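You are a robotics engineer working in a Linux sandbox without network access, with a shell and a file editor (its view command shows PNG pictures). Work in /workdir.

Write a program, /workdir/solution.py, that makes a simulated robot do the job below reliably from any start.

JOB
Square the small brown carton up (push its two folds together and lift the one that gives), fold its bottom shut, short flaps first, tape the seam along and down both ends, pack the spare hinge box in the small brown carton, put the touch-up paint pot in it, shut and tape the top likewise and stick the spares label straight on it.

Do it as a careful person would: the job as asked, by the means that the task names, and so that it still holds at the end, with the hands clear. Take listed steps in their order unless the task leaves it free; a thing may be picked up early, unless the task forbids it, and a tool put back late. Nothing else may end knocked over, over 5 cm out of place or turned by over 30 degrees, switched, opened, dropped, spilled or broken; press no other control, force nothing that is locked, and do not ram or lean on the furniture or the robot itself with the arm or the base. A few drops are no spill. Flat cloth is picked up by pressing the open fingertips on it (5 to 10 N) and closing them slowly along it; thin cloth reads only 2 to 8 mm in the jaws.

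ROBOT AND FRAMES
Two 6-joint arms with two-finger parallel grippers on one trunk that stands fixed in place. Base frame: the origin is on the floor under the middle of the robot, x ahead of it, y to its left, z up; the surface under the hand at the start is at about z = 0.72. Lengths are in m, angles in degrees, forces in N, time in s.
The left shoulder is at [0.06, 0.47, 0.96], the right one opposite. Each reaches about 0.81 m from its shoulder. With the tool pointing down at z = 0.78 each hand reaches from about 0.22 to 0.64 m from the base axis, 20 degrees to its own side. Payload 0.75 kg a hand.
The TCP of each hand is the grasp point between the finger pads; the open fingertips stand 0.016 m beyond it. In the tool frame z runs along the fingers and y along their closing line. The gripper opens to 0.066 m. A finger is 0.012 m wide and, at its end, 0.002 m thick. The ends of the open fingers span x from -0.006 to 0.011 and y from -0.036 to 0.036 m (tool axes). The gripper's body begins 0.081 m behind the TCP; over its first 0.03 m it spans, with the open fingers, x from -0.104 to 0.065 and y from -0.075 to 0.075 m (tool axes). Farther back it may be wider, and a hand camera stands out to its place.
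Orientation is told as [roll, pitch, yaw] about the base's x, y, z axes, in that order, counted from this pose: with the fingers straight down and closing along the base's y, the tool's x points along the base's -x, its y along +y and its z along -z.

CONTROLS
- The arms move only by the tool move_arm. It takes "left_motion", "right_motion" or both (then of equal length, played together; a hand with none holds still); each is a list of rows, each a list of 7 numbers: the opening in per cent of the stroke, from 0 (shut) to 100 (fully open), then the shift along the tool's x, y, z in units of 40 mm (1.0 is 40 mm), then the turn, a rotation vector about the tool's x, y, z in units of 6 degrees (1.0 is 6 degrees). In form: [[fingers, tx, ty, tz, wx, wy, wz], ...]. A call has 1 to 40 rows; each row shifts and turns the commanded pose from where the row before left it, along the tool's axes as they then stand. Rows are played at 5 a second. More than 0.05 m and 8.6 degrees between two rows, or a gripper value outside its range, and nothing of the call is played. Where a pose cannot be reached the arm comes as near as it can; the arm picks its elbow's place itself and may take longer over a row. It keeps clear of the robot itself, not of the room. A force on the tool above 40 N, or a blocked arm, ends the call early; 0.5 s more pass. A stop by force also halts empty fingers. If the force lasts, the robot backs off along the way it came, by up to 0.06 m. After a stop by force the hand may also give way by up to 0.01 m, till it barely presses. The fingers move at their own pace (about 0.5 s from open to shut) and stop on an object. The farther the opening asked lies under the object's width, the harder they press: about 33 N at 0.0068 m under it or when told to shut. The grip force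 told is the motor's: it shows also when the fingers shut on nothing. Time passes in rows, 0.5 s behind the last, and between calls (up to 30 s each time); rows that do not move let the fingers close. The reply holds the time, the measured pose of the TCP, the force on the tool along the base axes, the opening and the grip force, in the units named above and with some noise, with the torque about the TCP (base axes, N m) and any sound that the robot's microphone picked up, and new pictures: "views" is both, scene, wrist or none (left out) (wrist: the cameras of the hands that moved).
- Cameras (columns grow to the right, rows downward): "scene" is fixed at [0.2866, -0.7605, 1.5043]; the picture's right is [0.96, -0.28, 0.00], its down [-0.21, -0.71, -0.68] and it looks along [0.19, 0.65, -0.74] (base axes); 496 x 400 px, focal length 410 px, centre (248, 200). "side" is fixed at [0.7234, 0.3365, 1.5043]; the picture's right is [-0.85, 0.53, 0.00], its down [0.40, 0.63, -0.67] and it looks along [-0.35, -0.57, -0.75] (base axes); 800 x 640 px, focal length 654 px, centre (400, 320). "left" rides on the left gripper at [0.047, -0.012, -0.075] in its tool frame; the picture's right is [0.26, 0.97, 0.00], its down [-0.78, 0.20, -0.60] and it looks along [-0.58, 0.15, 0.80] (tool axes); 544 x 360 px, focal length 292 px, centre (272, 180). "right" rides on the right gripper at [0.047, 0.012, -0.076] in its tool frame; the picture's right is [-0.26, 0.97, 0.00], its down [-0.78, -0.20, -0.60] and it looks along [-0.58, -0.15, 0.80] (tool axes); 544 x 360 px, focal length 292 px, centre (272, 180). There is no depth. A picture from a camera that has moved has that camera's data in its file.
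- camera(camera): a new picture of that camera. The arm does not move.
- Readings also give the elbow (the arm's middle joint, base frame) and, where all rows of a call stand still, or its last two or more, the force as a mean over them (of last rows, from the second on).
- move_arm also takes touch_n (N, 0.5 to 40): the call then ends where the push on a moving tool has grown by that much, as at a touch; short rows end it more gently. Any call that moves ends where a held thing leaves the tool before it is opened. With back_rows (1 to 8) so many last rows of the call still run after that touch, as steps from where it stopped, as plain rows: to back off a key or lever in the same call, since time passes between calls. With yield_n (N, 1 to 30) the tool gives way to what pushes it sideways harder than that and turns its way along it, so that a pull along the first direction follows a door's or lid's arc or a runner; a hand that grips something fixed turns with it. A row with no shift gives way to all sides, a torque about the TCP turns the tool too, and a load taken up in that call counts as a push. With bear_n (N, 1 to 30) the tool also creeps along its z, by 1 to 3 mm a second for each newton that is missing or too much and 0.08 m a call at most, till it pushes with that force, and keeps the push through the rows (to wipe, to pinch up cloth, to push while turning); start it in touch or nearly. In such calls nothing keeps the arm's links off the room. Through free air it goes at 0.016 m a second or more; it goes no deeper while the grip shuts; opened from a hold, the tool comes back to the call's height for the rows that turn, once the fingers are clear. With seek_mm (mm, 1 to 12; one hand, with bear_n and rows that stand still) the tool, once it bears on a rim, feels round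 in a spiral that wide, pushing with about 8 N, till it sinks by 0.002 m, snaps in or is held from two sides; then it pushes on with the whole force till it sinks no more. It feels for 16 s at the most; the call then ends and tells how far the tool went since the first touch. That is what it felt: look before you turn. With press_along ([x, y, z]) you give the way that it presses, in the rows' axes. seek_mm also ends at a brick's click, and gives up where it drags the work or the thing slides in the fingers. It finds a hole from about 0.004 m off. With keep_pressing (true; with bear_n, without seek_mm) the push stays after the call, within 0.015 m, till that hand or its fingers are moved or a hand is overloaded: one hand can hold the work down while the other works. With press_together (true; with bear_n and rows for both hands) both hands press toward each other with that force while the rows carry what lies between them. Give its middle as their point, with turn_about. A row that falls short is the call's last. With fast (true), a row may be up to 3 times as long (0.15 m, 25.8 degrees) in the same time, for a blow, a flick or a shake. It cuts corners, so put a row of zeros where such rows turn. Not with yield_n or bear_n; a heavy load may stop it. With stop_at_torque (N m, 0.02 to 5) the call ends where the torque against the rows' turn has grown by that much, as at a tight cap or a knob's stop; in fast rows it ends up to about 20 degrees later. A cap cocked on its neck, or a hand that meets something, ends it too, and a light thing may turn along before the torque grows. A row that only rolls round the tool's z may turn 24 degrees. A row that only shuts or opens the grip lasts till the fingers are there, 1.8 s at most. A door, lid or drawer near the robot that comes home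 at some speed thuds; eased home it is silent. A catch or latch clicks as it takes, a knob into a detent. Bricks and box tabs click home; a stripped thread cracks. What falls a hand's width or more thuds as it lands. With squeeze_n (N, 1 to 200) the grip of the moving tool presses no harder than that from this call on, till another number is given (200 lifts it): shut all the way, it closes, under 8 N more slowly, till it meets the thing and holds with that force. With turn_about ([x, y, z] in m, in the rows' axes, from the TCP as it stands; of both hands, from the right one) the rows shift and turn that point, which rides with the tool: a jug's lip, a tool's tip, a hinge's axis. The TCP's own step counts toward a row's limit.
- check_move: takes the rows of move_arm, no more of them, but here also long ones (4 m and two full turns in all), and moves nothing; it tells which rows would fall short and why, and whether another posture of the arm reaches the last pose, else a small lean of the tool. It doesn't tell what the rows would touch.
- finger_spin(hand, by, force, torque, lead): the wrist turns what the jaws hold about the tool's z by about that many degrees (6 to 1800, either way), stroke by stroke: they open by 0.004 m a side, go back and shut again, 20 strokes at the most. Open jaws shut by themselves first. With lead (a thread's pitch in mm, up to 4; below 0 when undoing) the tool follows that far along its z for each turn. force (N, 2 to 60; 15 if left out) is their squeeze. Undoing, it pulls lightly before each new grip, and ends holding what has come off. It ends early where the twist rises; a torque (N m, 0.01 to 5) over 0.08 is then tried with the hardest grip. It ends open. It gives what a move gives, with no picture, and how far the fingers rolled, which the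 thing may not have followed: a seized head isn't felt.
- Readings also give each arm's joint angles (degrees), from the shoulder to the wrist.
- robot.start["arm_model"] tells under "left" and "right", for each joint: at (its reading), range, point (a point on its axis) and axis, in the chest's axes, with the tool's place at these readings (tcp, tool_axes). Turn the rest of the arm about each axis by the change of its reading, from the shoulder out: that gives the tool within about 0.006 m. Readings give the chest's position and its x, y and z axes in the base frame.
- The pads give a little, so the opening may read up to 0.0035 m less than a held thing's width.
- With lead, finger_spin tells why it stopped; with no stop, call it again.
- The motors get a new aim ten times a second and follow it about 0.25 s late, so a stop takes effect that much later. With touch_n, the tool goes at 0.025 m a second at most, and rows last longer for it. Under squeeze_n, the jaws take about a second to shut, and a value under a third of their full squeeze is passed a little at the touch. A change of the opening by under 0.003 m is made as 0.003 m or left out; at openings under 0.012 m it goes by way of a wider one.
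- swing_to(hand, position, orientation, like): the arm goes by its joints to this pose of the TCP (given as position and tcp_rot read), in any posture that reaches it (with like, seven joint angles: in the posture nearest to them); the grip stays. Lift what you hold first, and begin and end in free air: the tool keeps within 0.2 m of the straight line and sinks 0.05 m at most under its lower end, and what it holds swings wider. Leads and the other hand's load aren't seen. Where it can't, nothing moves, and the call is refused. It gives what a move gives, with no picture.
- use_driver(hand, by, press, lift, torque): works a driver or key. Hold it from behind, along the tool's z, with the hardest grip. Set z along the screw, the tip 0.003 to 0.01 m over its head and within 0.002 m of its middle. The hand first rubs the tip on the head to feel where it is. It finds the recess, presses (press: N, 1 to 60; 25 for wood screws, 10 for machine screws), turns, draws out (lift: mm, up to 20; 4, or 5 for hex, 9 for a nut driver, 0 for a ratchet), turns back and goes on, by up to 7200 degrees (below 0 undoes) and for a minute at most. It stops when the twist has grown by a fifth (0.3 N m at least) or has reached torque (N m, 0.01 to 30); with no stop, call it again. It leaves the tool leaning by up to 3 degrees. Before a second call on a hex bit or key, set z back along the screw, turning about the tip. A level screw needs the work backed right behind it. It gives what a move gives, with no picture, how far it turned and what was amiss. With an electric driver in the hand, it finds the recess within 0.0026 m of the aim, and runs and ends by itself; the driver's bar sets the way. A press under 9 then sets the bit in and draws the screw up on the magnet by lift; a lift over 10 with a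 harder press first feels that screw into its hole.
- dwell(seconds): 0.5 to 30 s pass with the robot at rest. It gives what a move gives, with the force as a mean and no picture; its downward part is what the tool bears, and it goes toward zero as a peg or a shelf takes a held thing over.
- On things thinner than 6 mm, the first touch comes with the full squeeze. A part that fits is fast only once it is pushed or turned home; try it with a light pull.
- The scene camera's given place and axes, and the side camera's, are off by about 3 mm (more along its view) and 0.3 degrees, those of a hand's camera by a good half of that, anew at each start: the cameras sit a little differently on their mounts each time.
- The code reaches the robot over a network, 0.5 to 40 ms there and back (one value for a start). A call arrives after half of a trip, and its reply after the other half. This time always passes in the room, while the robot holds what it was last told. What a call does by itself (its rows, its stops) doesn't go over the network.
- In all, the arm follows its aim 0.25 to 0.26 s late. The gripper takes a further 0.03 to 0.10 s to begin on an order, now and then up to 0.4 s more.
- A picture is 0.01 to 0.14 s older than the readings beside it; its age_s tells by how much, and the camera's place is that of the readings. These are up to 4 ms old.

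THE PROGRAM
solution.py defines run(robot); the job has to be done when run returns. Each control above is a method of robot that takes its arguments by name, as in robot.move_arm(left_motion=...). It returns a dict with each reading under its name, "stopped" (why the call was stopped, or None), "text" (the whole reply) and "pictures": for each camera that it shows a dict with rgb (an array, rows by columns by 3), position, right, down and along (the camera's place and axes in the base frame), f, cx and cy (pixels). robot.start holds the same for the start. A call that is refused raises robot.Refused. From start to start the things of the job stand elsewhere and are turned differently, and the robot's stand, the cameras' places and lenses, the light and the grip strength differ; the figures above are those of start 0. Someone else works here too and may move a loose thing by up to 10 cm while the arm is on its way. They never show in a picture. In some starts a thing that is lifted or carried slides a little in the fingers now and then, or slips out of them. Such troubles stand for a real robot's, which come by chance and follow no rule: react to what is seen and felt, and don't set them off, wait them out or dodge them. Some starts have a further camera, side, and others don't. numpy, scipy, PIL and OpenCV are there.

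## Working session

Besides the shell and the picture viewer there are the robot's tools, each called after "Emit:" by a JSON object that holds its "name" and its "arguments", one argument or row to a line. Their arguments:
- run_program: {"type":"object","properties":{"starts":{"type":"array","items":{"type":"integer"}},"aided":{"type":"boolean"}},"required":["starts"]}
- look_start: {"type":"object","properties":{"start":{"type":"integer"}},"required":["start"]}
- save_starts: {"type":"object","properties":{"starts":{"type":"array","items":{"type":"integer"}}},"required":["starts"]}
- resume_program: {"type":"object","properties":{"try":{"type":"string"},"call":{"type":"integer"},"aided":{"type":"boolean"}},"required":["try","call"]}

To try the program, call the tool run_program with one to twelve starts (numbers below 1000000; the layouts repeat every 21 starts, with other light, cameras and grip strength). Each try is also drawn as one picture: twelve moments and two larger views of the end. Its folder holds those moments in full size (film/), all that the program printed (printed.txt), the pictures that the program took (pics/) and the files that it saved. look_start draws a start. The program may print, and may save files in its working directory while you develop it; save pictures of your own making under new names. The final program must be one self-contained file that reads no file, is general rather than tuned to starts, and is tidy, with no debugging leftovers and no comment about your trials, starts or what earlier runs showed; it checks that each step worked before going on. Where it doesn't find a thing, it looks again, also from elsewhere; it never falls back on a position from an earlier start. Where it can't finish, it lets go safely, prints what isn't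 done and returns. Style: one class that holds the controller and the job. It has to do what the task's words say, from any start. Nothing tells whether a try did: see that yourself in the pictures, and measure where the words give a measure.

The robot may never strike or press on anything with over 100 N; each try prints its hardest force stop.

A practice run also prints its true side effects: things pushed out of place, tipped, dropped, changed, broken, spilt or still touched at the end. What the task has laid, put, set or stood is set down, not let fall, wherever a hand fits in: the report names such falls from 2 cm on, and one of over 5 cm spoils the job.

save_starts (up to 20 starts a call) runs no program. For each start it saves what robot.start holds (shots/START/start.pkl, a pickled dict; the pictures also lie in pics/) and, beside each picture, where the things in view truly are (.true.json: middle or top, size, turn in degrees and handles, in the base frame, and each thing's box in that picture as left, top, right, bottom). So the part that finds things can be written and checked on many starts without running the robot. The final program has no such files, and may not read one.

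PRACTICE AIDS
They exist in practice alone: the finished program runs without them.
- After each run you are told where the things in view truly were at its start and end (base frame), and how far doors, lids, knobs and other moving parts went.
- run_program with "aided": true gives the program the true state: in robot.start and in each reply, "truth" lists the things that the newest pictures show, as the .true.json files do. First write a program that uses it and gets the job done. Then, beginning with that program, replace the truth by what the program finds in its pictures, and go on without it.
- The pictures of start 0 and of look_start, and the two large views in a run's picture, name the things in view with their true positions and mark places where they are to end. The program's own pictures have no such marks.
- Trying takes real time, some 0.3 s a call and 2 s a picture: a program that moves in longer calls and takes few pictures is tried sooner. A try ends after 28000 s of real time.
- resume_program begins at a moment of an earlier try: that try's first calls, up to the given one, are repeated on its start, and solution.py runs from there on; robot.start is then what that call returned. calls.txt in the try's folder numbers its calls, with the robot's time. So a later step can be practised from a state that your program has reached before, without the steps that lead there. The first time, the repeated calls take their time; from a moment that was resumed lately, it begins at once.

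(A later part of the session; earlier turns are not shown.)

```bash
cd /workdir && cat src/a_*.py src/b_*.py src/c_*.py src/d_*.py
```

```text
"""Make up, pack, tape and label the small brown carton with two arms."""
import itertools

import cv2
import numpy as np
from scipy import ndimage
from scipy.optimize import least_squares
from scipy.spatial.transform import Rotation

HANDS = ('left', 'right')
X, Y, Z = np.eye(3)
TABLE = 0.72


# ---------------------------------------------------------------- geometry

def vec(*a):
    return np.array(a, float)


def norm(v):
    return float(np.linalg.norm(v))


def unit(v):
    v = np.asarray(v, float)
    return v / np.linalg.norm(v)


def cosd(a):
    return np.cos(np.radians(a))


def sind(a):
    return np.sin(np.radians(a))


def wrap(a, period=360.0):
    return (a + period / 2) % period - period / 2


def heading(v):
    return float(np.degrees(np.arctan2(v[1], v[0])))


def rotvec(v):
    """Rotation matrix of a rotation vector in radians."""
    return cv2.Rodrigues(np.asarray(v, float))[0]


def rot(axis, degrees):
    return rotvec(axis * (np.radians(degrees) / norm(axis)))


def log_rot(R):
    return Rotation.from_matrix(R).as_rotvec()


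def angle_between(Ra, Rb):
    return float(np.degrees(np.arccos(np.clip((np.sum(Ra * Rb) - 1) / 2, -1, 1))))


def between(a, b, share):
    """The pose at a share of the straight way from pose a to pose b."""
    return a[0] + (b[0] - a[0]) * share, a[1] @ rotvec(log_rot(a[1].T @ b[1]) * share)


def frame(z, x=None, y=None):
    """Axes with the given z, and x or y as near to the given direction as can be."""
    z = unit(z)
    if y is None:
        x = unit(np.asarray(x, float) - z * np.dot(x, z))
        return np.column_stack([x, np.cross(z, x), z])
    y = unit(np.asarray(y, float) - z * np.dot(y, z))
    return np.column_stack([np.cross(y, z), y, z])


# -------------------------------------------------------------------- arms

DOWN = np.diag([-1.0, 1.0, -1.0])
SHOULDER = {'left': vec(0.06, 0.47, 0.96), 'right': vec(0.06, -0.47, 0.96)}
JOINT_SIGN = {'left': vec(-1, 1, 1, -1, 1, -1), 'right': vec(1, 1, 1, 1, 1, 1)}
JOINT_LOW = vec(-175, -104, 2, -175, -105, -175)
JOINT_HIGH = vec(175, 70, 178, 175, 126, 175)
UPPER_ARM = vec(0.0595, 0, 0.3)
FOREARM = 0.3
WRIST_TO_TCP = 0.1998
TIP = 0.016
CAMERA_MOUNT = {
    'left': (vec(0.0468, -0.0124, -0.0753), frame([-0.577, 0.153, 0.802], x=[0.256, 0.967, 0])),
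    'right': (vec(0.0468, 0.0124, -0.0757), frame([-0.577, -0.153, 0.802], x=[-0.256, 0.967, 0])),
}


def links(hand, q, error=None):
    """TCP, tool axes, elbow and wrist at the joint readings q.

    error: joint offsets (degrees), shift (mm) and tilt (degrees) of the arm's foot, link lengths (mm).
    """
    shoulder, upper, forearm, R = SHOULDER[hand], UPPER_ARM, FOREARM, np.eye(3)
    if error is not None:
        q = q + error[:6]
        shoulder = shoulder + error[6:9] * 1e-3
        R = rotvec(np.radians([error[9], error[10], 0]))
        upper, forearm = upper + vec(error[11], 0, error[12]) * 1e-3, forearm + error[13] * 1e-3
    q = np.asarray(q, float) * JOINT_SIGN[hand]
    R = R @ rot(Z, q[0]) @ rot(Y, q[1])
    elbow = shoulder + R @ upper
    R = R @ rot(Y, q[2])
    wrist = elbow + R[:, 2] * forearm
    R = R @ rot(Z, q[3]) @ rot(Y, q[4]) @ rot(Z, q[5])
    return wrist + R[:, 2] * WRIST_TO_TCP, R, elbow, wrist


def fk(hand, q, error=None):
    return links(hand, q, error)[:2]


def corrected(hand, q, error, p, R):
    """The true pose of something on the tool that the motors read as (p, R)."""
    (p_read, R_read), (p_true, R_true) = fk(hand, q), fk(hand, q, error)
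    turn = R_true @ R_read.T
    return p_true + turn @ (p - p_read), turn @ R


def ik_all(hand, p, R):
    """Both wrist postures for a pose (elbow up); none where it is out of reach."""
    w = p - R[:, 2] * WRIST_TO_TCP - SHOULDER[hand]
    upper = norm(UPPER_ARM)
    lean = np.degrees(np.arctan2(UPPER_ARM[0], UPPER_ARM[2]))
    c = (w @ w - upper ** 2 - FOREARM ** 2) / (2 * upper * FOREARM)
    if abs(c) > 1:
        return []
    bend = np.degrees(np.arccos(c))
    q1, q3 = heading(w), bend + lean
    q2 = np.degrees(np.arctan2(np.hypot(w[0], w[1]), w[2])
                    - np.arctan2(FOREARM * sind(bend), upper + FOREARM * cosd(bend))) - lean
    M = (rot(Z, q1) @ rot(Y, q2 + q3)).T @ R
    q5 = np.degrees(np.arccos(np.clip(M[2, 2], -1, 1)))
    q4, q6 = heading(M[:, 2]), heading([-M[2, 0], M[2, 1]])
    return [vec(q1, q2, q3, q4, q5, q6) * JOINT_SIGN[hand],
            vec(q1, q2, q3, wrap(q4 + 180), -q5, wrap(q6 + 180)) * JOINT_SIGN[hand]]


def ik(hand, p, R, near, error):
    """The joint readings, in the posture nearest to near, that truly bring the tool to a pose; or None."""
    aim_p, aim_R, q = p, R, near + error[:6]
    for _ in range(3):
        choices = ik_all(hand, aim_p, aim_R)
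        if not choices:
            return None
        q = min(choices, key=lambda c: np.abs(c - q).sum())
        got_p, got_R = fk(hand, q - error[:6], error)
        aim_p, aim_R = aim_p + p - got_p, R @ got_R.T @ aim_R
    return q - error[:6]


def joint_torques(hand, q, force, point):
    """The torques with which the joints exert a force at a point given in the tool's axes."""
    def place(angles):
        p, R = fk(hand, angles)
        return p + R @ point
    here = place(q)
    return np.array([(place(q + e * 0.01) - here) @ force for e in np.eye(6)]) / np.radians(0.01)


def elbow_bend(hand, pose):
    """How far the elbow is bent at a pose. A nearly straight arm cannot press: its friction reads as a high force."""
    return next((q[2] for q in ik_all(hand, *pose)), 0.0)


def joint_margin(q):
    return min((q - JOINT_LOW).min(), (JOINT_HIGH - q).min())


# ----------------------------------------------------------------- cameras

# Where the open fingers lie in the right hand's picture, in units of the focal length from its centre.
FINGER_SHADOWS = [[(-0.3, -0.19), (-0.26, -0.06), (-0.4, 0.9), (-1.3, 0.9), (-1.3, 0.3)],
                  [(0.27, -0.36), (1.3, -0.3), (1.3, 0.9), (0.85, 0.9), (0.27, -0.2)]]


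def project(view, points):
    """Pixel coordinates (pixel centres at whole numbers) of base-frame points."""
    d = (np.asarray(points, float) - view['p']) @ view['R']
    return d[..., :2] / np.maximum(d[..., 2:], 1e-3) * view['f'] + view['c']


def rays(view, pixels):
    d = (np.asarray(pixels, float) - view['c']) / view['f']
    return np.concatenate([d, np.ones_like(d[..., :1])], -1) @ view['R'].T


def on_level(view, pixels, z):
    """Where the rays through these pixels meet the height z."""
    d = rays(view, pixels)
    return view['p'] + d * (z - view['p'][2]) / np.minimum(d[..., 2:], -1e-3)


def make_view(name, picture, q=None):
    """A picture with its camera's data, the joint readings and the mask of what the fingers leave free."""
    rgb = np.ascontiguousarray(picture['rgb'])
    view = dict(name=name, rgb=rgb, q=q, f=picture['f'], c=vec(picture['cx'], picture['cy']) - 0.5,
                p0=np.array(picture['position'], float), R0=frame(picture['along'], x=picture['right']),
                free=np.ones(rgb.shape[:2], np.uint8))
    view['p'], view['R'] = view['p0'], view['R0']
    if name in HANDS:
        mirror = vec(1 if name == 'right' else -1, 1)
        for shadow in FINGER_SHADOWS:
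            cv2.fillPoly(view['free'], [np.int32(np.array(shadow) * mirror * view['f'] + view['c'])], 0)
    return view


def camera_pose(view, error):
    """A camera's true pose, given its mounting error and, for a hand's camera, the arm's errors."""
    p, R = view['p0'], view['R0']
    if view['q'] is not None:
        p, R = corrected(view['name'], view['q'], error[6:], p, R)
    return p + R @ error[:3] * 1e-3, R @ rotvec(np.radians(error[3:6]))


def features(view):
    if 'features' not in view:
        grey = cv2.cvtColor(view['rgb'], cv2.COLOR_RGB2GRAY)
        grey = cv2.createCLAHE(2.0, (4, 4)).apply(cv2.GaussianBlur(grey, (0, 0), 0.6))
        sift = cv2.SIFT_create(1500, contrastThreshold=0.02, enable_precise_upscale=True)
        points, descriptors = sift.detectAndCompute(grey, view['free'])
        if descriptors is None:
            points, descriptors = [], np.zeros((0, 128), np.float32)
        view['features'] = (np.array([k.pt for k in points]).reshape(-1, 2),
                            np.sqrt(descriptors / (descriptors.sum(1, keepdims=True) + 1e-6)))
    return view['features']


def epipolar_error(a, b, da, db):
    """How far, in pixels, rays da from view a and db from view b miss each other."""
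    base = b['p'] - a['p']
    na, nb = np.cross(base, da), np.cross(base, db)
    spread = (np.sum((na @ b['R'][:, :2]) ** 2, -1) / b['f'] ** 2
              + np.sum((nb @ a['R'][:, :2]) ** 2, -1) / a['f'] ** 2)
    return np.sum(na * db, -1) / np.sqrt(spread + 1e-18)


def match(a, b, gate):
    """Pixel pairs that look alike in two views and lie within gate pixels of each other's epipolar line."""
    (pa, fa), (pb, fb) = features(a), features(b)
    if min(len(pa), len(pb)) < 3:
        return pa[:0], pb[:0]
    distance = np.sqrt(np.maximum(2 - 2 * fa @ fb.T, 0))
    best = distance.argmin(1)
    two = np.partition(distance, 1, axis=1)[:, :2]
    keep = (distance.argmin(0)[best] == np.arange(len(pa))) & (two[:, 0] < 0.85 * two[:, 1]) & (two[:, 0] < 0.5)
    pa, pb = pa[keep], pb[best[keep]]
    keep = np.abs(epipolar_error(a, b, rays(a, pa), rays(b, pb))) < gate
    return pa[keep], pb[keep]


def triangulate(a, b, pa, pb):
    da, db = rays(a, pa), rays(b, pb)
    n = np.cross(da, db)
    base, area = b['p'] - a['p'], np.sum(n * n, -1) + 1e-12
    ta, tb = np.sum(np.cross(base, db) * n, -1) / area, np.sum(np.cross(base, da) * n, -1) / area
    return (a['p'] + da * ta[:, None] + b['p'] + db * tb[:, None]) / 2, np.minimum(ta, tb)




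# ------------------------------------------------------------------ clearance

def hand_balls(opening):
    """Balls (x, y, z, radius) in the tool's axes that cover the gripper."""
    balls = [(0.047, 0, -0.08, 0.028), (-0.07, 0, -0.135, 0.048), (0, 0, -0.15, 0.045), (0, 0, -0.2, 0.05),
             (0, 0, -0.095, 0.035)]
    for side in (1, -1):
        y = side * opening / 2
        balls += [(0, y + side * 0.002, 0.011, 0.006), (0, y + side * 0.007, -0.008, 0.013),
                  (0, y + side * 0.014, -0.04, 0.024), (0, side * 0.05, -0.09, 0.035)]
    return np.array(balls)


def arm_balls(hand, q, error, on_tool):
    p, R, elbow, wrist = links(hand, q, error)
    forearm = [(*(wrist + (elbow - wrist) * k), 0.048) for k in (0.25, 0.5, 0.75, 1.0)]
    return np.vstack([np.column_stack([p + on_tool[:, :3] @ R.T, on_tool[:, 3]]), forearm])


def block(centre, size, yaw=0.0):
    """An obstacle: its middle, its half sizes and its axes."""
    return np.asarray(centre, float), np.asarray(size, float) / 2, rot(Z, yaw)


def gap_to_blocks(balls, blocks):
    gap = 1.0
    for centre, half, R in blocks:
        d = np.abs((balls[:, :3] - centre) @ R) - half
        gap = min(gap, (np.linalg.norm(np.maximum(d, 0), axis=1) + np.minimum(d.max(1), 0) - balls[:, 3]).min())
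    return gap


def gap_between(a, b):
    return (np.linalg.norm(a[:, None, :3] - b[None, :, :3], axis=2) - a[:, None, 3] - b[None, :, 3]).min()


# The table, the robot's plinth, its two arm columns and the mast between them.
FIXTURES = [block((0.5, 0, TABLE - 0.5), (3, 3, 1)), block((-0.025, 0, 0.73), (0.4, 1.3, 0.2)),
            block((0.06, 0.47, 0.9), (0.11, 0.11, 0.2)), block((0.06, -0.47, 0.9), (0.11, 0.11, 0.2)),
            block((-0.21, 0, 1.2), (0.08, 0.08, 0.9))]


# ------------------------------------------------------------------ the carton

# A place on the table is (x, y, heading). The lying carton's is the middle of the wall that it lies on,
# heading from its bottom to its top; the standing carton's is its middle, heading along its seam.
LONG, SHORT, WALL, CARD, FLAP = 0.24, 0.17, 0.101, 0.0035, 0.085
# How high the walls reach when the carton stands on its open flaps, and on its shut bottom.
HIGH_RIM, LOW_RIM = 0.1865, 0.103


def axes(place):
    a = vec(cosd(place[2]), sind(place[2]), 0)
    return a, np.cross(Z, a)


def at(place, along=0.0, across=0.0, height=0.0):
    a, b = axes(place)
    return vec(place[0], place[1], TABLE + height) + a * along + b * across


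def moved(place, along=0.0, across=0.0):
    return vec(*at(place, along, across)[:2], place[2])


def tube_panels(middle, R, shear, flaps):
    """The carton's walls and flaps as (corner, side, side), in the middle of the card's thickness.

    R's x runs along the tube, its y along the first long wall, its z from that wall's middle into the tube.
    flaps: for both ends, how far each wall's flap is folded in.
    """
    slant = vec(0, -cosd(shear), sind(shear)) * SHORT
    corners = [Y * LONG / 2, -Y * LONG / 2, -Y * LONG / 2 + slant, Y * LONG / 2 + slant]
    panels = []
    for k in range(4):
        start, side = corners[k], corners[(k + 1) % 4] - corners[k]
        run = unit(side)
        out = np.cross(X, run)
        start = start + out * CARD / 2
        panels.append((start - X * WALL / 2, side, X * WALL))
        for end, folds in zip((-1, 1), flaps):
            hinge = start + run * 0.001 + X * end * (WALL / 2 - CARD * (k % 2))
            panels.append((hinge, side - run * 0.002, (X * end * cosd(folds[k]) - out * sind(folds[k])) * FLAP))
    panels = np.array(panels) @ R.T
    panels[:, 0] += middle
    return panels


def lying_panels(place, shear):
    return tube_panels(at(place, height=CARD), rot(Z, place[2]), shear, np.zeros((2, 4)))


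def standing_panels(place, rim, flaps, shear=90.0):
    """flaps: how far the upper ones are folded in; the right, near, left and far one."""
    a, b = axes(place)
    middle = at(place, SHORT / 2 * cosd(shear), -SHORT / 2 * sind(shear), rim - WALL / 2)
    return tube_panels(middle, frame(b, x=Z), shear, (np.full(4, 90.0 if rim < WALL + FLAP / 2 else 0.0), flaps))


def balls_on(panels, radius=0.002):
    """Small balls all over some panels."""
    grid = np.array([(1, u, v) for u in np.linspace(0, 1, 6) for v in (0, 0.5, 1)])
    points = (grid @ panels).reshape(-1, 3)
    return np.column_stack([points, np.full(len(points), radius)])


# ------------------------------------------------------------------ hand poses

def fingertip(point, R, x=0.0, y=0.0):
    """The pose that puts the fingers' end, at (x, y) in the tool's axes, on a point."""
    return point - R @ vec(x, y, TIP), R


def leaning(toward, tilt):
    """Tool axes for a hand that points down and leans toward a side, its camera on that side."""
    return frame(-Z * cosd(tilt) - unit(toward) * sind(tilt), x=toward)


def shifted(pose, step):
    return pose[0] + step, pose[1]


def backed(pose, by):
    return shifted(pose, -pose[1][:, 2] * by)


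def both(poses, change, *arguments):
    return {hand: change(pose, *arguments) for hand, pose in poses.items()}


def ways(*stops):
    """Each hand's list of poses, from a list of {hand: pose}."""
    return {hand: [stop[hand] for stop in stops] for hand in stops[0]}


def places_between(start, end, n):
    return [start + (end - start) * k / n for k in range(n + 1)]


def balls_at(pose, opening=0.066):
    return placed_balls(pose, hand_balls(opening))


# The other things as blocks (middle, size) in the axes of their places.
BULK = {
    'box': [((0, 0, 0.021), (0.085, 0.052, 0.042))],
    'pot': [((0, 0, 0.028), (0.05, 0.05, 0.056))],
    'gun': [((0.036, 0.009, 0.029), (0.1, 0.108, 0.058)), ((0.115, -0.035, 0.029), (0.08, 0.055, 0.058)),
            ((-0.085, -0.018, 0.025), (0.137, 0.022, 0.05))],
    'feeder': [((0, 0.0264, 0.0375), (0.12, 0.118, 0.075)), ((0, -0.045, 0.075), (0.076, 0.026, 0.004))],
    'leaflet': [((0, 0.0125 * k, 0.033 + 0.066 * k), (0.42, 0.193 - 0.025 * k, 0.066)) for k in range(4)],
}


# The tape gun's axes: x from its handle toward its roller, y toward its roll, z up as it lies.
GUN_HEIGHT = 0.029
ROLLER, ROLLER_RADIUS = vec(0.141, -0.05, 0), 0.013
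GUN_GRASP = vec(-0.046, -0.018, -0.006), frame([sind(38), 0, -cosd(38)], y=-Y)
GUN_BALLS = np.array([(0.036, 0.009, 0, 0.06), (0.141, -0.05, 0, 0.03), (0.1, -0.03, 0, 0.03),
                      (-0.13, -0.018, 0, 0.025), (-0.06, -0.018, 0, 0.025)])
NOTHING = np.zeros((0, 4))


def compose(outer, inner):
    return outer[0] + outer[1] @ inner[0], outer[1] @ inner[1]


def inverse(pose):
    return -pose[1].T @ pose[0], pose[1].T


def placed_balls(pose, balls):
    return np.column_stack([pose[0] + balls[:, :3] @ pose[1].T, balls[:, 3]])


def gun_at(place, along, height, slope):
    """The gun's pose with its roller over the seam, its body rising by slope degrees from the near end."""
    a = axes(place)[0]
    x, y = a * cosd(slope) - Z * sind(slope), a * sind(slope) + Z * cosd(slope)
    R = np.column_stack([x, y, np.cross(x, y)])
    return at(place, along, 0, height) - R @ ROLLER, R
```

```bash
cd /workdir && cat src/e_*.py src/n_*.py
```

```text
# ------------------------------------------------------------------ fitting shapes to pictures

# A shape is (edges, panels): the segments that show as edges, and the parallelograms that may hide them.
TURNS = 12
CHANNELS = np.array([(1 / 3, 1 / 3, 1 / 3), (1.5, -1.5, 0), (0, 1, -1)], np.float32)


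def edge_maps(view, level):
    """For each direction, how much more like a straight edge each pixel is than its surroundings.
    The picture is halved level times."""
    if ('edges', level) not in view:
        rgb, free = view['rgb'].astype(np.float32), cv2.erode(view['free'], np.ones((5, 5)))
        for _ in range(level):
            rgb, free = cv2.pyrDown(rgb), free[::2, ::2]
        smooth = cv2.GaussianBlur(cv2.transform(np.log(rgb + 20), CHANNELS), (0, 0), 0.6)
        gx, gy = cv2.Sobel(smooth, -1, 1, 0), cv2.Sobel(smooth, -1, 0, 1)
        v, u = np.mgrid[-5:6, -5:6]
        maps = []
        for k in range(TURNS):
            c, s = float(cosd(180 * k / TURNS)), float(sind(180 * k / TURNS))
            streak = np.exp(-((u * c + v * s) / 3.8) ** 2 - ((v * c - u * s) / 0.8) ** 2)
            across = cv2.filter2D(gy * c - gx * s, -1, streak / streak.sum())
            maps.append(cv2.GaussianBlur(cv2.transform(across * across, np.ones((1, 3))), (0, 0), 1.2))
        strongest = np.max(maps, axis=0)
        scale = cv2.dilate(strongest, np.ones((5, 5))) + 8 * np.percentile(strongest[free > 0], 30) + 1e-4
        maps = [m / scale for m in maps]
        maps = np.array([(m - cv2.blur(m, (15, 15))) * free * 127 for m in maps]).astype(np.int8)
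        view['edges', level] = np.pad(maps, ((0, 0), (1, 1), (1, 1))), np.pad(free, 1)
    return view['edges', level]


def pieces(edges, length):
    """The edges cut into pieces: their middles, and their spans from end to end."""
    spans = edges[:, 1] - edges[:, 0]
    counts = np.maximum(np.round(np.linalg.norm(spans, axis=1) / length), 1).astype(int)
    which = np.repeat(np.arange(len(edges)), counts)
    share = (np.arange(len(which)) - (np.cumsum(counts) - counts)[which] + 0.5) / counts[which]
    return edges[which, 0] + spans[which] * share[:, None], spans[which] / counts[which, None]


def in_sight(eye, points, panels):
    """Which points no panel hides from an eye."""
    normals = np.cross(panels[:, 1], panels[:, 2])
    normals /= np.linalg.norm(normals, axis=1, keepdims=True)
    own_axes = np.linalg.inv(np.stack([panels[:, 1], panels[:, 2], normals], axis=1))
    start, ends = (eye - panels[:, :1]) @ own_axes, (points - panels[:, :1]) @ own_axes
    behind = (start[..., 2] * ends[..., 2] < 0) & (np.abs(ends[..., 2]) > 0.0015)
    hits = start + (ends - start) * (start[..., 2] / np.where(behind, start[..., 2] - ends[..., 2], 1))[..., None]
    return ~(behind & (np.abs(hits[..., :2] - 0.5).max(-1) < 0.5)).any(0)


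def support(views, shape, shifts, blur):
    """How well the pictures show a shape's edges, within about blur metres, at each of some shifts;
    and how much of the edges is in view there."""
    edges, panels = shape
    scores, amounts = np.zeros(len(shifts)), np.zeros(len(shifts))
    for view in views:
        pixel = np.percentile(np.linalg.norm(edges - view['p'], axis=2), 20) / view['f']
        middles, spans = pieces(edges, max(8 * pixel, 1.5 * blur))
        seen = in_sight(view['p'], middles, panels) & ((middles - view['p']) @ view['R'][:, 2] > 0.03)
        if not seen.any():
            continue
        points = middles[seen]
        runs = project(view, points + spans[seen] / 2) - project(view, points - spans[seen] / 2)
        turns = np.round(np.arctan2(runs[:, 1], runs[:, 0]) / np.pi * TURNS).astype(int) % TURNS
        weights = np.float32(np.minimum(np.hypot(*runs.T), 20))
        level = int(np.clip(np.round(np.log2(blur / pixel / 2.6)), 0, 3))
        maps, free = edge_maps(view, level)
        d = np.float32((points - view['p']) @ view['R']) + np.float32(shifts @ view['R'])[:, None]
        zoom = np.float32(view['f'] / 2 ** level) / np.maximum(d[..., 2], 0.01)
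        u, v = (np.clip(d[..., k] * zoom + np.float32(view['c'][k] / 2 ** level + 1.5), 0, free.shape[1 - k] - 1)
                .astype(np.int32) for k in (0, 1))
        scores += maps[turns, v, u] @ weights / 127
        amounts += free[v, u] @ weights
    return scores, amounts


def fit(views, shape_of, guess, spans, steps, plane=(X, Y)):
    """The numbers within guess +- spans at which a shape fits the pictures best, and how well: 1 is perfect.
    The first two numbers shift the shape along the plane's axes."""
    def scan(centre, spans, steps):
        ranges = [np.arange(-round(span / step), round(span / step) + 1) * step for span, step in zip(spans, steps)]
        shifts, found = np.array(list(itertools.product(*ranges[:2]))), []
        for rest in itertools.product(*ranges[2:]):
            scores, amounts = support(views, shape_of(centre + (0, 0, *rest)), shifts @ np.array(plane), steps[0])
            k = scores.argmax()
            found.append((scores[k], centre + (*shifts[k], *rest), scores[k] / (amounts[k] + 100)))
        return sorted(found, key=lambda one: -one[0])

    def refined(one, fractions):
        for fraction in fractions:
            one = scan(one[1], steps * fraction * (2, 2, *[1] * (len(steps) - 2)), steps * fraction)[0]
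        return one

    steps, starts = np.array(steps, float), []
    for one in scan(np.array(guess, float), spans, steps):
        if len(starts) < 3 and all((np.abs(one[1] - other[1]) > 1.5 * steps).any() for other in starts):
            starts.append(one)
    best = max((refined(one, (1 / 2, 1 / 3)) for one in starts), key=lambda one: one[0])
    return refined(best, (1 / 4, 1 / 8, 1 / 8))[1:]


def rims(panels):
    """The four edges of each panel: the one at its corner and first side, the opposite one, and the two others."""
    corners = np.array([(1, 0, 0), (1, 1, 0), (1, 0, 1), (1, 1, 1)]) @ panels
    return corners[:, [(0, 1), (2, 3), (0, 2), (1, 3)]]


def carton_shape(panels):
    """The walls' creases, the flaps' free edges but for a shut seam, and the creases of the flaps that are folded."""
    edges = rims(panels).reshape(4, 3, 4, 2, 3)
    walls, flaps = panels[::3], panels.reshape(4, 3, 3, 3)[:, 1:]
    folded = np.abs(np.einsum('ki,kfi->kf', walls[:, 2], flaps[:, :, 2])) < WALL * FLAP * cosd(20)
    seam = folded[0] & folded[2] & np.array([True, False, True, False])[:, None]
    return np.vstack([edges[:, 0, 2], edges[:, 1:, 2:].reshape(-1, 2, 3), edges[:, 1:, 1][~seam], edges[:, 1:, 0][folded]]), panels


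def flap_fold(views, place, rim, flaps, shear, k):
    """How far the standing carton's upper flap k is folded in, and how well its edges show."""
    def trial(fold, blur):
        panels = standing_panels(place, rim, np.where(np.arange(4) == k, fold, flaps), shear)
        scores, amounts = support(views, (rims(panels[[3 * k + 2]])[0, 1:], panels), np.zeros((1, 3)), blur)
        return scores[0], fold, scores[0] / (amounts[0] + 100)
    rough = max(trial(fold, 0.005) for fold in range(-21, 140 if k % 2 else 100, 3))[1]
    return max(trial(fold, 0.002) for fold in range(rough - 3, rough + 4))[1:]


def cuboid(middle, size):
    corner, sides = np.array(middle) - np.array(size) / 2, np.diag(size)
    panels = np.array([(corner + far * sides[k], sides[k - 1], sides[k - 2]) for k in range(3) for far in (0, 1)])
    return rims(panels)[:, :2].reshape(-1, 2, 3), panels


def drum(x, y, radius, *heights, n=24):
    """An upright cylinder with a circle at each of the heights."""
    ring = np.array([(x + radius * cosd(a), y + radius * sind(a), 0) for a in np.linspace(0, 360, n + 1)])
    low, high = Z * (min(heights) - 0.001), Z * max(heights)
    edges = [(a + Z * height, b + Z * height) for a, b in zip(ring, ring[1:]) for height in heights]
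    ring = ring[::n // 12]
    panels = [(a + low, b - a, high - low) for a, b in zip(ring, ring[1:])]
    panels += [(a + high, b - a, c - a) for a, b, c in zip(ring, ring[1:], ring[7:])]
    return np.array(edges), np.array(panels)


def joined(*shapes):
    return tuple(np.vstack(parts) for parts in zip(*shapes))


def posed(shape, pose):
    panels = shape[1] @ pose[1].T
    panels[:, 0] += pose[0]
    return shape[0] @ pose[1].T + pose[0], panels


def sheet_of(corner, side, other_side):
    panels = np.array([(corner, side, other_side)])
    return rims(panels)[0], panels


# The things in the axes of their places, from the table up.
SHAPES = {
    'box': cuboid((0, 0, 0.021), (0.085, 0.052, 0.042)),
    'pot': joined(drum(0, 0, 0.0255, 0.046, 0.056), drum(0, 0, 0.0245, 0)),
    'gun': joined(drum(0.036, 0.009, 0.054, 0.006, 0.054, n=48), drum(0.036, 0.009, 0.0375, 0.054),
                  sheet_of((-0.1505, -0.028, 0.046), X * 0.123, Y * 0.02), drum(0.14, -0.051, 0.012, 0.056, n=12)),
    'feeder': joined(sheet_of((-0.038, -0.057, 0.075), X * 0.076, Y * 0.114), cuboid((0, 0.028, 0.036), (0.11, 0.11, 0.072))),
    'leaflet': sheet_of((-0.21, -0.0965, 0.002), X * 0.42, vec(0, 0.134, 0.263)),
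}


def shape_at(name, place):
    return posed(SHAPES[name], (at(place), rot(Z, place[2])))


def colour_at(view, points, panels):
    """The middling colour of some points in a picture, as logarithms; None unless most of them are in view."""
    pixels = np.round(project(view, points)).astype(int)
    seen = in_sight(view['p'], points, panels) & (pixels >= 0).all(1) & (pixels < view['free'].shape[::-1]).all(1)
    u, v = pixels[seen].T
    colours = view['rgb'][v, u][view['free'][v, u] > 0]
    return np.log(np.median(colours, axis=0) + 4) if len(colours) > 0.6 * len(points) else None


def tape_shows(views, place, rim, along, depth):
    """How much more orange than the card the shut carton is on both sides of its seam,
    at a spot on its top or, with a depth, on an end wall."""
    panels = standing_panels(place, rim, np.full(4, 90))
    outward = axes(place)[0] * np.sign(along) if depth else Z
    gains = [0.0]
    for view in views:
        if outward @ unit(view['p'] - at(place, along, 0, rim)) > 0.2:
            colours = [colour_at(view, np.array([at(place, along + step * (not depth), across + aside,
                                                    rim + 0.003 - depth - step * bool(depth))
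                                                 for step in (-0.004, 0, 0.004) for aside in (-0.002, 0, 0.002)]), panels)
                       for across in (-0.007, 0.007, -0.055, 0.055)]
            orange = [np.nan if colour is None else colour[0] - colour[2] for colour in colours]
            if not np.isnan(orange[:2]).any() and not np.isnan(orange[2:]).all():
                gains.append(min(orange[:2]) - np.nanmin(orange[2:]))
    return max(gains)

    # ----- finding things

    def vantage(self, hand, eye, target):
        """Joint readings that put the hand's camera at eye, looking at target; or None."""
        mount, turn = CAMERA_MOUNT[hand]
        choices = []
        for roll in range(0, 360, 15):
            R = frame(target - eye, x=rot(Z, roll) @ X) @ turn.T
            choices += [q for q in ik_all(hand, eye - R @ mount, R)
                        if joint_margin(q) > 6 and q[2] > 55 and abs(q[4]) > 15]
        choices.sort(key=lambda q: abs(q[3]) + abs(q[5]) / 2 + 60 * (q[4] < 0))
        return next((q for q in choices if self.clearance(hand, q) > 0.04), None)

    def look_at(self, target, eyes):
        """Pictures of a point: eyes {hand: [where its camera goes, from the point]}, and the scene camera's."""
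        views = []
        for k in range(max(len(offsets) for offsets in eyes.values())):
            hands = []
            for hand, offsets in eyes.items():
                q = self.vantage(hand, target + offsets[k], target) if k < len(offsets) else None
                if q is not None:
                    self.travel(**{hand: q}, grip={hand: OPEN}, rest=2)
                    hands.append(hand)
            views += [self.look(name) for name in hands + ['scene'] * (k == 0)]
        return views

    def carton_views(self, hands):
        """Pictures of the carton from two places with one free hand, or from one place with each of two."""
        target = at(self.place, 0, -0.06 * cosd(self.shear) if self.lying else 0, self.height() * 0.6)
        eyes = {'left': [vec(-0.1, 0.26, 0.34), vec(0.13, 0.3, 0.27)],
                'right': [vec(-0.1, -0.26, 0.34), vec(0.13, -0.24, 0.3)]}
        return self.look_at(target, {hand: eyes[hand][:3 - len(hands)] for hand in hands})

    def find(self, name, hand):
        """Looks for a thing from above where it was last seen."""
        target, side = at(self.things[name], height=0.03), 1 if hand == 'left' else -1
        if not self.see_thing(name, self.look_at(target, {hand: [vec(-0.1, 0, 0.3), vec(-0.02, side * 0.16, 0.27)]})):
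            raise RuntimeError(f'the {name} is not to be seen')

    def height(self):
        """The height of the carton's highest edge above the table."""
        if self.lying:
            return SHORT * sind(self.shear) + 2 * CARD
        return self.rim + CARD + FLAP * max(0.0, cosd(self.flaps).max())

    def note_carton(self):
        """Enters the carton among the obstacles."""
        height = self.height()
        if self.lying:
            skew = SHORT * cosd(self.shear)
            middle, size = at(self.place, 0, -skew / 2, height / 2), (WALL + 2 * FLAP, LONG + abs(skew), height)
        else:
            middle, size = at(self.place, 0, 0, height / 2), (LONG + 2 * CARD, SHORT + 2 * CARD, height)
        self.blocks['carton'] = [block(middle, size, self.place[2])]

    def note(self, name, place):
        """Enters a thing's place, and the thing among the obstacles."""
        self.things[name] = place
        self.blocks[name] = [block(at(place, *middle), size, place[2]) for middle, size in BULK[name]]

    def gap(self, balls):
        """The least gap between some balls and the robot's stand or the things, the carton aside."""
        return gap_to_blocks(np.vstack(balls), FIXTURES[1:] + self.obstacles('carton'))

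    def roomiest(self, best, bulk, xs, ys, headings, spare_reach=None):
        """The place near the best one, give or take xs, ys and headings, where the balls bulk(place) have room
        and the elbows have spare_reach(place) degrees to spare."""
        def merit(place):
            gaps = [self.gap([balls]) for balls in bulk(place)] + ([spare_reach(place) / 1000] if spare_reach else [])
            gaps = np.minimum(gaps, 0.02)
            return gaps.min() + 0.3 * gaps.mean() - 0.04 * norm((place - best) * vec(1, 1, 0.003))
        return max((best + step for step in itertools.product(xs, ys, headings)), key=merit)
```

```bash
cd /workdir && cat src/m_*.py
```

```text
# ------------------------------------------------------------ the controller

# Spread of the unknowns: camera mount (mm, degrees), then the arm's errors as links() takes them.
ARM_SPREAD = vec(*[1.7] * 3, *[0.17] * 3, 1.2, 0.6, 0.8, 3, 2, 3, 3, 3, 2, 0.25, 0.25, 1.5, 1.5, 1.5)
ERROR_SPREAD = {'left': ARM_SPREAD, 'right': ARM_SPREAD, 'scene': vec(3, 3, 6, 0.3, 0.3, 0.3)}
# The soft joints (N m a degree) give way to a weight that the motors leave unborne (N, at a point on the tool),
# and come to rest some degrees short of their aim.
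STIFFNESS = vec(1.3, 3.2, 3.2, 1.0, 1.0, 0.19)
UNBORNE = 6.0, -Z * 0.14
FRICTION = vec(0.03, 0.7, 0.48, 0.25, 0.2, 0.18)
SURVEY = {
    'left': [(63, 16, 94, -14, 58, 2), (64, 10, 81, -21, 83, -8), (22, 40, 45, 23, 110, -53),
             (29, -16, 104, 4, 72, -68), (-4, 1, 122, 79, 85, 6), (-2, 22, 83, 75, 94, 41),
             (53, 2, 106, 4, 30, 128), (52, 12, 98, 0, 72, 40)],
    'right': [(43, -15, 108, -2, 70, 91), (31, -16, 138, 48, 33, 27), (-25, 27, 75, 72, 105, 56),
              (-49, -15, 124, 61, 102, 10), (31, 47, 40, -5, 109, -29), (54, -3, 114, -55, 94, -40),
              (-17, -33, 121, 2, 68, -97), (0, -8, 112, 0, 78, -5)],
}
PARK = vec(15, -25, 100, 0, 90, 0)
OPEN, SHUT = 100.0, 0.0
SLACK = {hand: np.zeros(3) for hand in HANDS}


class Job:
    """Controller and job. Poses are true poses (p, R) in the base frame; the arms' errors are calibrated out."""

    def __init__(self, robot):
        self.robot = robot
        self.reply = robot.start
        self.error = {name: np.zeros(len(spread)) for name, spread in ERROR_SPREAD.items()}
        self.grip = {hand: OPEN for hand in HANDS}
        self.command, self.goal, self.trim, self.way, self.press = {}, {}, {}, {}, {}
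        self.load = {hand: (0.0, np.zeros(3)) for hand in HANDS}
        self.carried = {hand: NOTHING for hand in HANDS}
        self.point = {hand: Z * TIP for hand in HANDS}
        self.blocks, self.things, self.held = {}, {}, {}
        self.unsure = set()
        for hand in HANDS:
            self.start_from_reading(hand)

    # ----- readings

    def call(self, control, **arguments):
        reply = getattr(self.robot, control)(**arguments)
        if 'left_position' in reply:
            self.reply = reply
        return reply

    def joints(self, hand):
        return np.delete(np.array(self.reply[hand + '_joint angles'], float), 2)

    def read_pose(self, hand):
        turn = Rotation.from_euler('xyz', self.reply[hand + '_tcp_rot'], degrees=True).as_matrix()
        return np.array(self.reply[hand + '_position'], float), turn @ DOWN

    def pose(self, hand):
        """Where the tool truly is."""
        return corrected(hand, self.joints(hand), self.error[hand][6:], *self.read_pose(hand))

    def aim(self, hand):
        """Where the tool was last sent."""
        return fk(hand, self.goal[hand], self.error[hand][6:])

    def opening(self, hand):
        return self.reply[hand + '_opening']

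    def force(self, hand):
        return np.array(self.reply[hand + '_wrist_force'], float)

    def start_from_reading(self, hand):
        """Rows are steps from the last command, which after a stop is known only roughly."""
        self.unsure.add(hand)
        self.command[hand] = self.read_pose(hand)
        self.goal[hand] = self.joints(hand)
        self.trim[hand] = np.zeros(6)
        self.way[hand] = np.zeros(6)
        self.press[hand] = np.zeros(3)

    def send(self, hand, q):
        """Gives a hand in free air its command as a whole pose, in the posture of the joint readings q."""
        way = np.clip(self.way[hand] + (q - self.goal[hand]) / 0.3, -1, 1)
        p, R = fk(hand, q + self.lead(hand, q, np.zeros(3)) + FRICTION * way)
        turn = Rotation.from_matrix(R @ DOWN).as_euler('xyz', degrees=True)
        try:
            reply = self.call('swing_to', hand=hand, position=p.tolist(), orientation=turn.tolist(),
                              like=np.insert(q, 2, 0).tolist())
        except self.robot.Refused as why:
            print('REFUSED', why)
            return False
        if reply['stopped'] or np.abs(self.joints(hand) - q).max() > 20:
            self.start_from_reading(hand)
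            return False
        self.command[hand], self.goal[hand], self.way[hand] = (p, R), q, way
        self.unsure.discard(hand)
        return True

    # ----- motion

    def solve(self, hand, pose, near=None):
        q = ik(hand, pose[0], pose[1], self.goal[hand] if near is None else near, self.error[hand][6:])
        if q is None or joint_margin(q) < 1:
            raise RuntimeError(f'the {hand} hand cannot reach {np.round(pose[0], 3)} {q if q is None else q.round()}')
        return q

    def follow(self, lines, near, speed):
        """Joint rows {hand: q} from near along straight lines {hand: (pose, pose)}, the hands in step; they end
        with None where a pose is out of reach. Rows get shorter where a nearly straight wrist has to spin."""
        full = 1 / max(self.steps(*line, speed) for line in lines.values())
        rows, done, step = [near], 0.0, full
        while done < 1 - 1e-6:
            share = min(done + step, 1)
            row = {hand: ik(hand, *between(*line, share), rows[-1][hand], self.error[hand][6:]) for hand, line in lines.items()}
            if any(q is None for q in row.values()):
                return rows[1:] + [None]
            if step > full / 7 and max(np.abs(q - rows[-1][hand]).max() for hand, q in row.items()) > 22:
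                step /= 2
            else:
                rows, done, step = rows + [row], share, min(2 * step, full)
        return rows[1:]

    def room(self, hand, q, poses):
        """How freely, in degrees, the joints go from q through these poses; below 1 where they cannot."""
        path = [q]
        for line in zip([fk(hand, q, self.error[hand][6:])] + poses, poses):
            rows = self.follow({hand: line}, {hand: path[-1]}, 1.0)
            if rows[-1] is None:
                return -99
            path += [row[hand] for row in rows]
        return min(min(joint_margin(q), 2 + abs(q[4]), 75 - np.abs(q - last).max()) for last, q in zip([q] + path, path))

    def posture(self, hand, poses):
        """Joint readings for the first pose, in a wrist posture that lasts through the others."""
        choices = [ik(hand, *poses[0], q, self.error[hand][6:]) for q in ik_all(hand, *poses[0])]
        choices = [(self.room(hand, q, poses[1:]), q) for q in choices if q is not None]
        if not choices or max(room for room, q in choices) < 1:
            raise RuntimeError(f'the {hand} hand cannot reach {np.round(poses[0][0], 3)} {[(round(r), q.round()) for r, q in choices]}')
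        return max(choices, key=lambda c: min(c[0], 15) - np.abs(c[1] - self.goal[hand]).max() / 30)[1]

    @staticmethod
    def steps(a, b, speed):
        """How many rows the way from pose a to pose b takes; at speed 1 a row is 30 mm or 6.5 degrees."""
        return max(1, int(np.ceil(max(norm(b[0] - a[0]) / 0.03, angle_between(a[1], b[1]) / 6.5) / speed - 1e-3)))

    def by_joints(self, hand, q_from, q_to, speed=1.0):
        poses = [fk(hand, q_from + (q_to - q_from) * k / 8) for k in range(9)]
        pace = max(max(norm(b[0] - a[0]) / 0.03, angle_between(a[1], b[1]) / 6.5) for a, b in zip(poses, poses[1:]))
        n = max(1, int(np.ceil(max(pace * 8, np.abs(q_to - q_from).max() / 10) / speed)))
        return [q_from + (q_to - q_from) * k / n for k in range(1, n + 1)]

    def by_lines(self, stops, speed=1.0):
        """Joint rows along straight lines through the poses of stops {hand: poses}, the hands in step."""
        rows, now = [{hand: self.goal[hand] for hand in stops}], {hand: self.aim(hand) for hand in stops}
        for leg in range(max(len(poses) for poses in stops.values())):
            to = {hand: poses[min(leg, len(poses) - 1)] for hand, poses in stops.items()}
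            rows += self.follow({hand: (now[hand], to[hand]) for hand in stops}, rows[-1], speed)
            if rows[-1] is None or any(joint_margin(q) < 1 or np.abs(q - last[hand]).max() > 75
                                       for last, row in zip(rows, rows[1:]) for hand, q in row.items()):
                raise RuntimeError(f'a pose is out of reach {[(h, p[0].round(3), rows[-2][h].round()) for h, p in to.items()]}')
            now = to
        return {hand: [row[hand] for row in rows[1:]] for hand in stops}

    def lead(self, hand, q, press):
        """How far the soft joints must be aimed ahead to bear their load and to press (N, tool axes)."""
        torques = sum(joint_torques(hand, q, Z * weight, centre) for weight, centre in (UNBORNE, self.load[hand]) if weight)
        if press.any():
            torques += joint_torques(hand, q, fk(hand, q)[1] @ press, self.point[hand])
        return torques / STIFFNESS + self.trim[hand]

    def play(self, rows, grip=None, press=None, rest=0, gradually=False, **options):
        """Plays joint rows {hand: [q]}, aiming ahead of sag and friction. Tells whether they all ran.

        press {hand: force in the tool's axes} is reached over the first rows and lasts till it is changed.
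        grip {hand: per cent} is asked for at once, or gradually over the rows.
        """
        before, grip_before = dict(self.press), dict(self.grip)
        self.grip.update(grip or {})
        self.press.update(press or {})
        count = max(len(qs) for qs in rows.values()) + rest
        motions, states = {}, {}
        for hand, qs in rows.items():
            (p0, R0), q0, way = self.command[hand], self.goal[hand], self.way[hand]
            motions[hand], states[hand] = [], []
            for k, q in enumerate(list(qs) + [qs[-1] if len(qs) else q0] * (count - len(qs))):
                way = np.clip(way + (q - q0) / 0.3, -1, 1)
                force = before[hand] + (self.press[hand] - before[hand]) * min(1, (k + 1) / min(count, 4))
                p, R = fk(hand, q + self.lead(hand, q, force) + FRICTION * way) if len(qs) else (p0, R0)
                shift, turn = R0.T @ (p - p0), np.degrees(log_rot(R0.T @ R))
                shift, turn = shift * min(1, 0.049 / (norm(shift) + 1e-9)), turn * min(1, 8.5 / (norm(turn) + 1e-9))
                fingers = np.interp(k + 1, [0, len(qs) if gradually else 1], [grip_before[hand], self.grip[hand]])
                motions[hand].append([float(fingers), *(shift / 0.04).tolist(), *(turn / 6).tolist()])
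                p0, R0, q0 = p0 + R0 @ shift, R0 @ rotvec(np.radians(turn)), q
                states[hand].append(((p0, R0), q0, way))
        for first in range(0, count, 40):
            last = min(first + 40, count) - 1
            for hand in rows:
                self.command[hand], self.goal[hand], self.way[hand] = states[hand][last]
            reply = self.call('move_arm', **{hand + '_motion': motions[hand][first:last + 1] for hand in rows},
                              **options)
            if reply['stopped'] or 'out of reach' in reply['text']:
                for hand in HANDS if reply['stopped'] else rows:
                    self.start_from_reading(hand)
                return False
        for hand in rows:
            if np.abs(self.goal[hand] - self.joints(hand)).max() > 20:  # the wrist has taken another posture
                print('BRANCH', hand, self.goal[hand].round(), self.joints(hand).round())
                self.goal[hand] = self.solve(hand, self.aim(hand), self.joints(hand))
        return True

    def move(self, speed=1.0, left=None, right=None, push=None, **options):
        """Moves one hand or both along straight lines; each is given a pose or a list of poses.

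        push {hand: force in the base's axes} is what the hands press with from now on.
        """
        stops = {hand: way if isinstance(way, list) else [way]
                 for hand, way in zip(HANDS, (left, right)) if way is not None}
        for hand in push or {}:
            stops.setdefault(hand, [self.aim(hand)])
        press = {hand: stops[hand][-1][1].T @ force for hand, force in (push or {}).items()}
        return self.play(self.by_lines(stops, speed), press=press, **options)

    def stay(self, **push):
        """Hands in touch stay where they have got to, and press with just the given force."""
        for hand in push:
            self.goal[hand], self.way[hand], self.trim[hand] = self.joints(hand), np.zeros(6), np.zeros(6)
        return self.move(push=push, rest=1)

    def shift(self, hand, step, speed=1.0, **options):
        p, R = self.aim(hand)
        return self.move(speed, **{hand: (p + step, R)}, **options)

    def swing(self, left=None, right=None, speed=1.0, **options):
        """Moves one hand or both by their joints, in free air: to joint readings, to a pose,
        or to the first of a list of poses that are to follow."""
        rows = {}
        for hand, to in zip(HANDS, (left, right)):
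            if to is not None:
                self.trim[hand] = np.zeros(6)
                q = to if isinstance(to, np.ndarray) else self.posture(hand, to if isinstance(to, list) else [to])
                rows[hand] = self.by_joints(hand, self.goal[hand], q, speed)
        return self.play(rows, **options)

    def balls(self, hand, q):
        return arm_balls(hand, q, self.error[hand][6:], np.vstack([hand_balls(0.066), self.carried[hand]]))

    def obstacles(self, *but):
        return [one for name, blocks in self.blocks.items() if name not in but for one in blocks]

    def clearance(self, hand, q, other=None):
        """The least gap between this arm at joint readings q and the room, the things and the other arm."""
        other_hand = HANDS[hand == 'left']
        balls = self.balls(hand, q)
        return min(gap_to_blocks(balls, FIXTURES + self.obstacles()),
                   gap_between(balls, self.balls(other_hand, self.goal[other_hand] if other is None else other)))

    def route(self, hand, q_to):
        """Joint readings by way of which the arm gets to q_to with room to spare; or None."""
        q_from = self.goal[hand]
        ends = [(q, self.clearance(hand, q)) for q in (q_from, q_to)]

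        def free(a, b):
            n = int(np.abs(b - a).max() / 4) + 2
            for k in sorted(range(1, n), key=lambda k: k % 4):
                q = a + (b - a) * k / n
                need = min([0.03] + [gap - 0.004 + 0.001 * np.abs(q - end).max() for end, gap in ends])
                if self.clearance(hand, q) < need:
                    return False
            return True

        def raised(q, by):
            return np.clip(q + vec(-0.4 * by * np.sign(q[0]), -by, 0, 0, 0, 0), JOINT_LOW + 2, JOINT_HIGH - 2)

        detours = [[]] + [[raised((q_from + q_to) / 2, by)] for by in (10, 20, 35)]
        detours += [[raised(q_from, by), raised(q_to, by)] for by in (10, 20, 35, 50)]
        detours += [[vec(*PARK[:3], *q_from[3:]), vec(*PARK[:3], *q_to[3:])],
                    [raised(q_from, 20), vec(*PARK[:3], *q_from[3:]), vec(*PARK[:3], *q_to[3:]), raised(q_to, 20)]]
        random = np.random.default_rng(0)
        detours += [[raised(q + random.normal(size=6) * vec(12, 8, 15, 25, 25, 25), 20) for q in (q_from, q_to)]
                    for _ in range(150)]
        for way in detours:
            stops = [q_from]
            for q in way + [q_to]:
                a = stops[-1]
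                if a[4] * q[4] < 0:  # the wrist passes its straight posture with the other joints at rest
                    middle = a + (q - a) * a[4] / (a[4] - q[4])
                    stops += [middle + vec(0, 0, 0, 0, bend * np.sign(a[4]), 0) for bend in (14, -18)]
                stops.append(q)
            if all(free(a, b) for a, b in zip(stops, stops[1:])):
                return stops
        return None

    def take_route(self, hand, stops, speed, **options):
        """Goes through the joint readings of a route. Tells whether the arm got to its end."""
        rows = []
        for a, b in zip(stops, stops[1:]):
            if a[4] * b[4] > 0:
                rows += self.by_joints(hand, a, b, speed)
            elif self.play({hand: rows or [a]}, **options) and (self.send(hand, b) or not self.reply['stopped']):
                rows = list(np.linspace(self.goal[hand], b, 5)[1:])
            else:
                return False
        return self.play({hand: rows}, **options) and np.abs(self.goal[hand] - stops[-1]).max() < 1

    def travel(self, left=None, right=None, speed=1.2, grip=None, **options):
        """Like swing, but round whatever is in the way; one arm after the other."""
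        targets = {hand: to if isinstance(to, np.ndarray) else self.posture(hand, to if isinstance(to, list) else [to])
                   for hand, to in zip(HANDS, (left, right)) if to is not None}
        for hand in sorted(targets, key=lambda hand: -self.clearance(hand, targets[hand])):
            fingers = {hand: (grip or {}).get(hand, self.grip[hand])}
            for _ in range(3):
                self.trim[hand] = np.zeros(6)
                stops = self.route(hand, targets[hand])
                if stops is None:
                    raise RuntimeError(f'the {hand} arm finds no free way')
                if self.take_route(hand, stops, speed, grip=fingers, **options):
                    break
                if self.reply['stopped']:
                    raise RuntimeError(f'the {hand} arm was stopped on its way')
            else:
                raise RuntimeError(f'the {hand} arm does not get to its place')
            if hand in self.unsure:
                self.send(hand, targets[hand])

    def settle(self, *hands, within=0.0015):
        """Makes up for what the soft joints lag behind their goal. For use in free air."""
        for _ in range(3):
            off = [hand for hand in hands if norm(self.pose(hand)[0] - self.aim(hand)[0]) > within
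                   or angle_between(self.pose(hand)[1], self.aim(hand)[1]) > 1.0]
            if not off:
                break
            for hand in off:
                lag = np.clip(self.goal[hand] - self.joints(hand), -2, 2)
                lag[np.abs(lag) < 0.08] = 0
                self.trim[hand] = np.clip(self.trim[hand] + 0.9 * lag, -2, 2)
                self.way[hand] = np.clip(self.way[hand] + lag / 0.3, -1, 1)
            self.play({hand: [self.goal[hand]] for hand in off}, rest=1)

    def fingers(self, left=None, right=None, **options):
        grip = {hand: value for hand, value in zip(HANDS, (left, right)) if value is not None}
        self.play({hand: [] for hand in grip}, grip=grip, rest=3, **options)

    def let_go(self, *hands):
        self.fingers(**{hand: OPEN for hand in hands})
        self.move(0.7, **{hand: backed(self.aim(hand), 0.06) for hand in hands})

    def withdraw(self, *hands):
        """Takes hands up and out of the way."""
        self.travel(**{hand: vec(*PARK[:3], *self.goal[hand][3:]) for hand in hands})

    # ----- cameras

    def placed(self, view):
        view['p'], view['R'] = camera_pose(view, self.error[view['name']])
        return view

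    def look(self, name):
        picture = self.call('camera', camera=name)['pictures'][name]
        return self.placed(make_view(name, picture, self.joints(name) if name in HANDS else None))

    def survey(self):
        """Pictures of the table from many postures of both arms."""
        views = []
        for k, (left, right) in enumerate(zip(SURVEY['left'], SURVEY['right'])):
            self.swing(vec(*left), vec(*right), speed=1.2, rest=2)
            views += [self.look(hand) for hand in HANDS]
            if k == 3:
                views.append(self.look('scene'))
        return views

    def calibrate(self, views, extra=None):
        """Finds the errors of the arms and cameras that make the pictures agree with each other.

        extra() may give further residuals, in units of their spread, that depend on the views' poses.
        """
        names = list(ERROR_SPREAD)
        spread = np.concatenate([ERROR_SPREAD[name] for name in names])
        cuts = np.cumsum([len(ERROR_SPREAD[name]) for name in names])[:-1]
        pairs = [(a, b, *match(a, b, 6 if extra else 50)) for a, b in itertools.combinations(views, 2)]
        pairs = [pair for pair in pairs if len(pair[2]) >= 6]

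        def residuals(x):
            self.error = dict(zip(names, np.split(x, cuts)))
            for view in views:
                self.placed(view)
            misses = [epipolar_error(a, b, rays(a, pa), rays(b, pb)) for a, b, pa, pb in pairs]
            return np.concatenate(misses + [extra() if extra else []])

        x = np.concatenate([self.error[name] for name in names])
        for scale in (1, 1) if extra else (20, 10, 5, 2.5, 1.5, 1, 1):
            r = residuals(x)
            jacobian = np.array([(residuals(x + e * 1e-3) - r) / 1e-3 for e in np.eye(len(x))]).T
            step = np.zeros(len(x))
            for _ in range(8):
                weight = 1 / (1 + ((r + jacobian @ step) / scale) ** 2) ** 2 / max(scale, 1.5) ** 2
                step = -np.linalg.solve(jacobian.T @ (jacobian * weight[:, None]) + np.diag(spread ** -2.0),
                                        jacobian.T @ (weight * r) + x / spread ** 2)
            x = x + step
        return int(np.sum(np.abs(residuals(x)) < 1.5))
```

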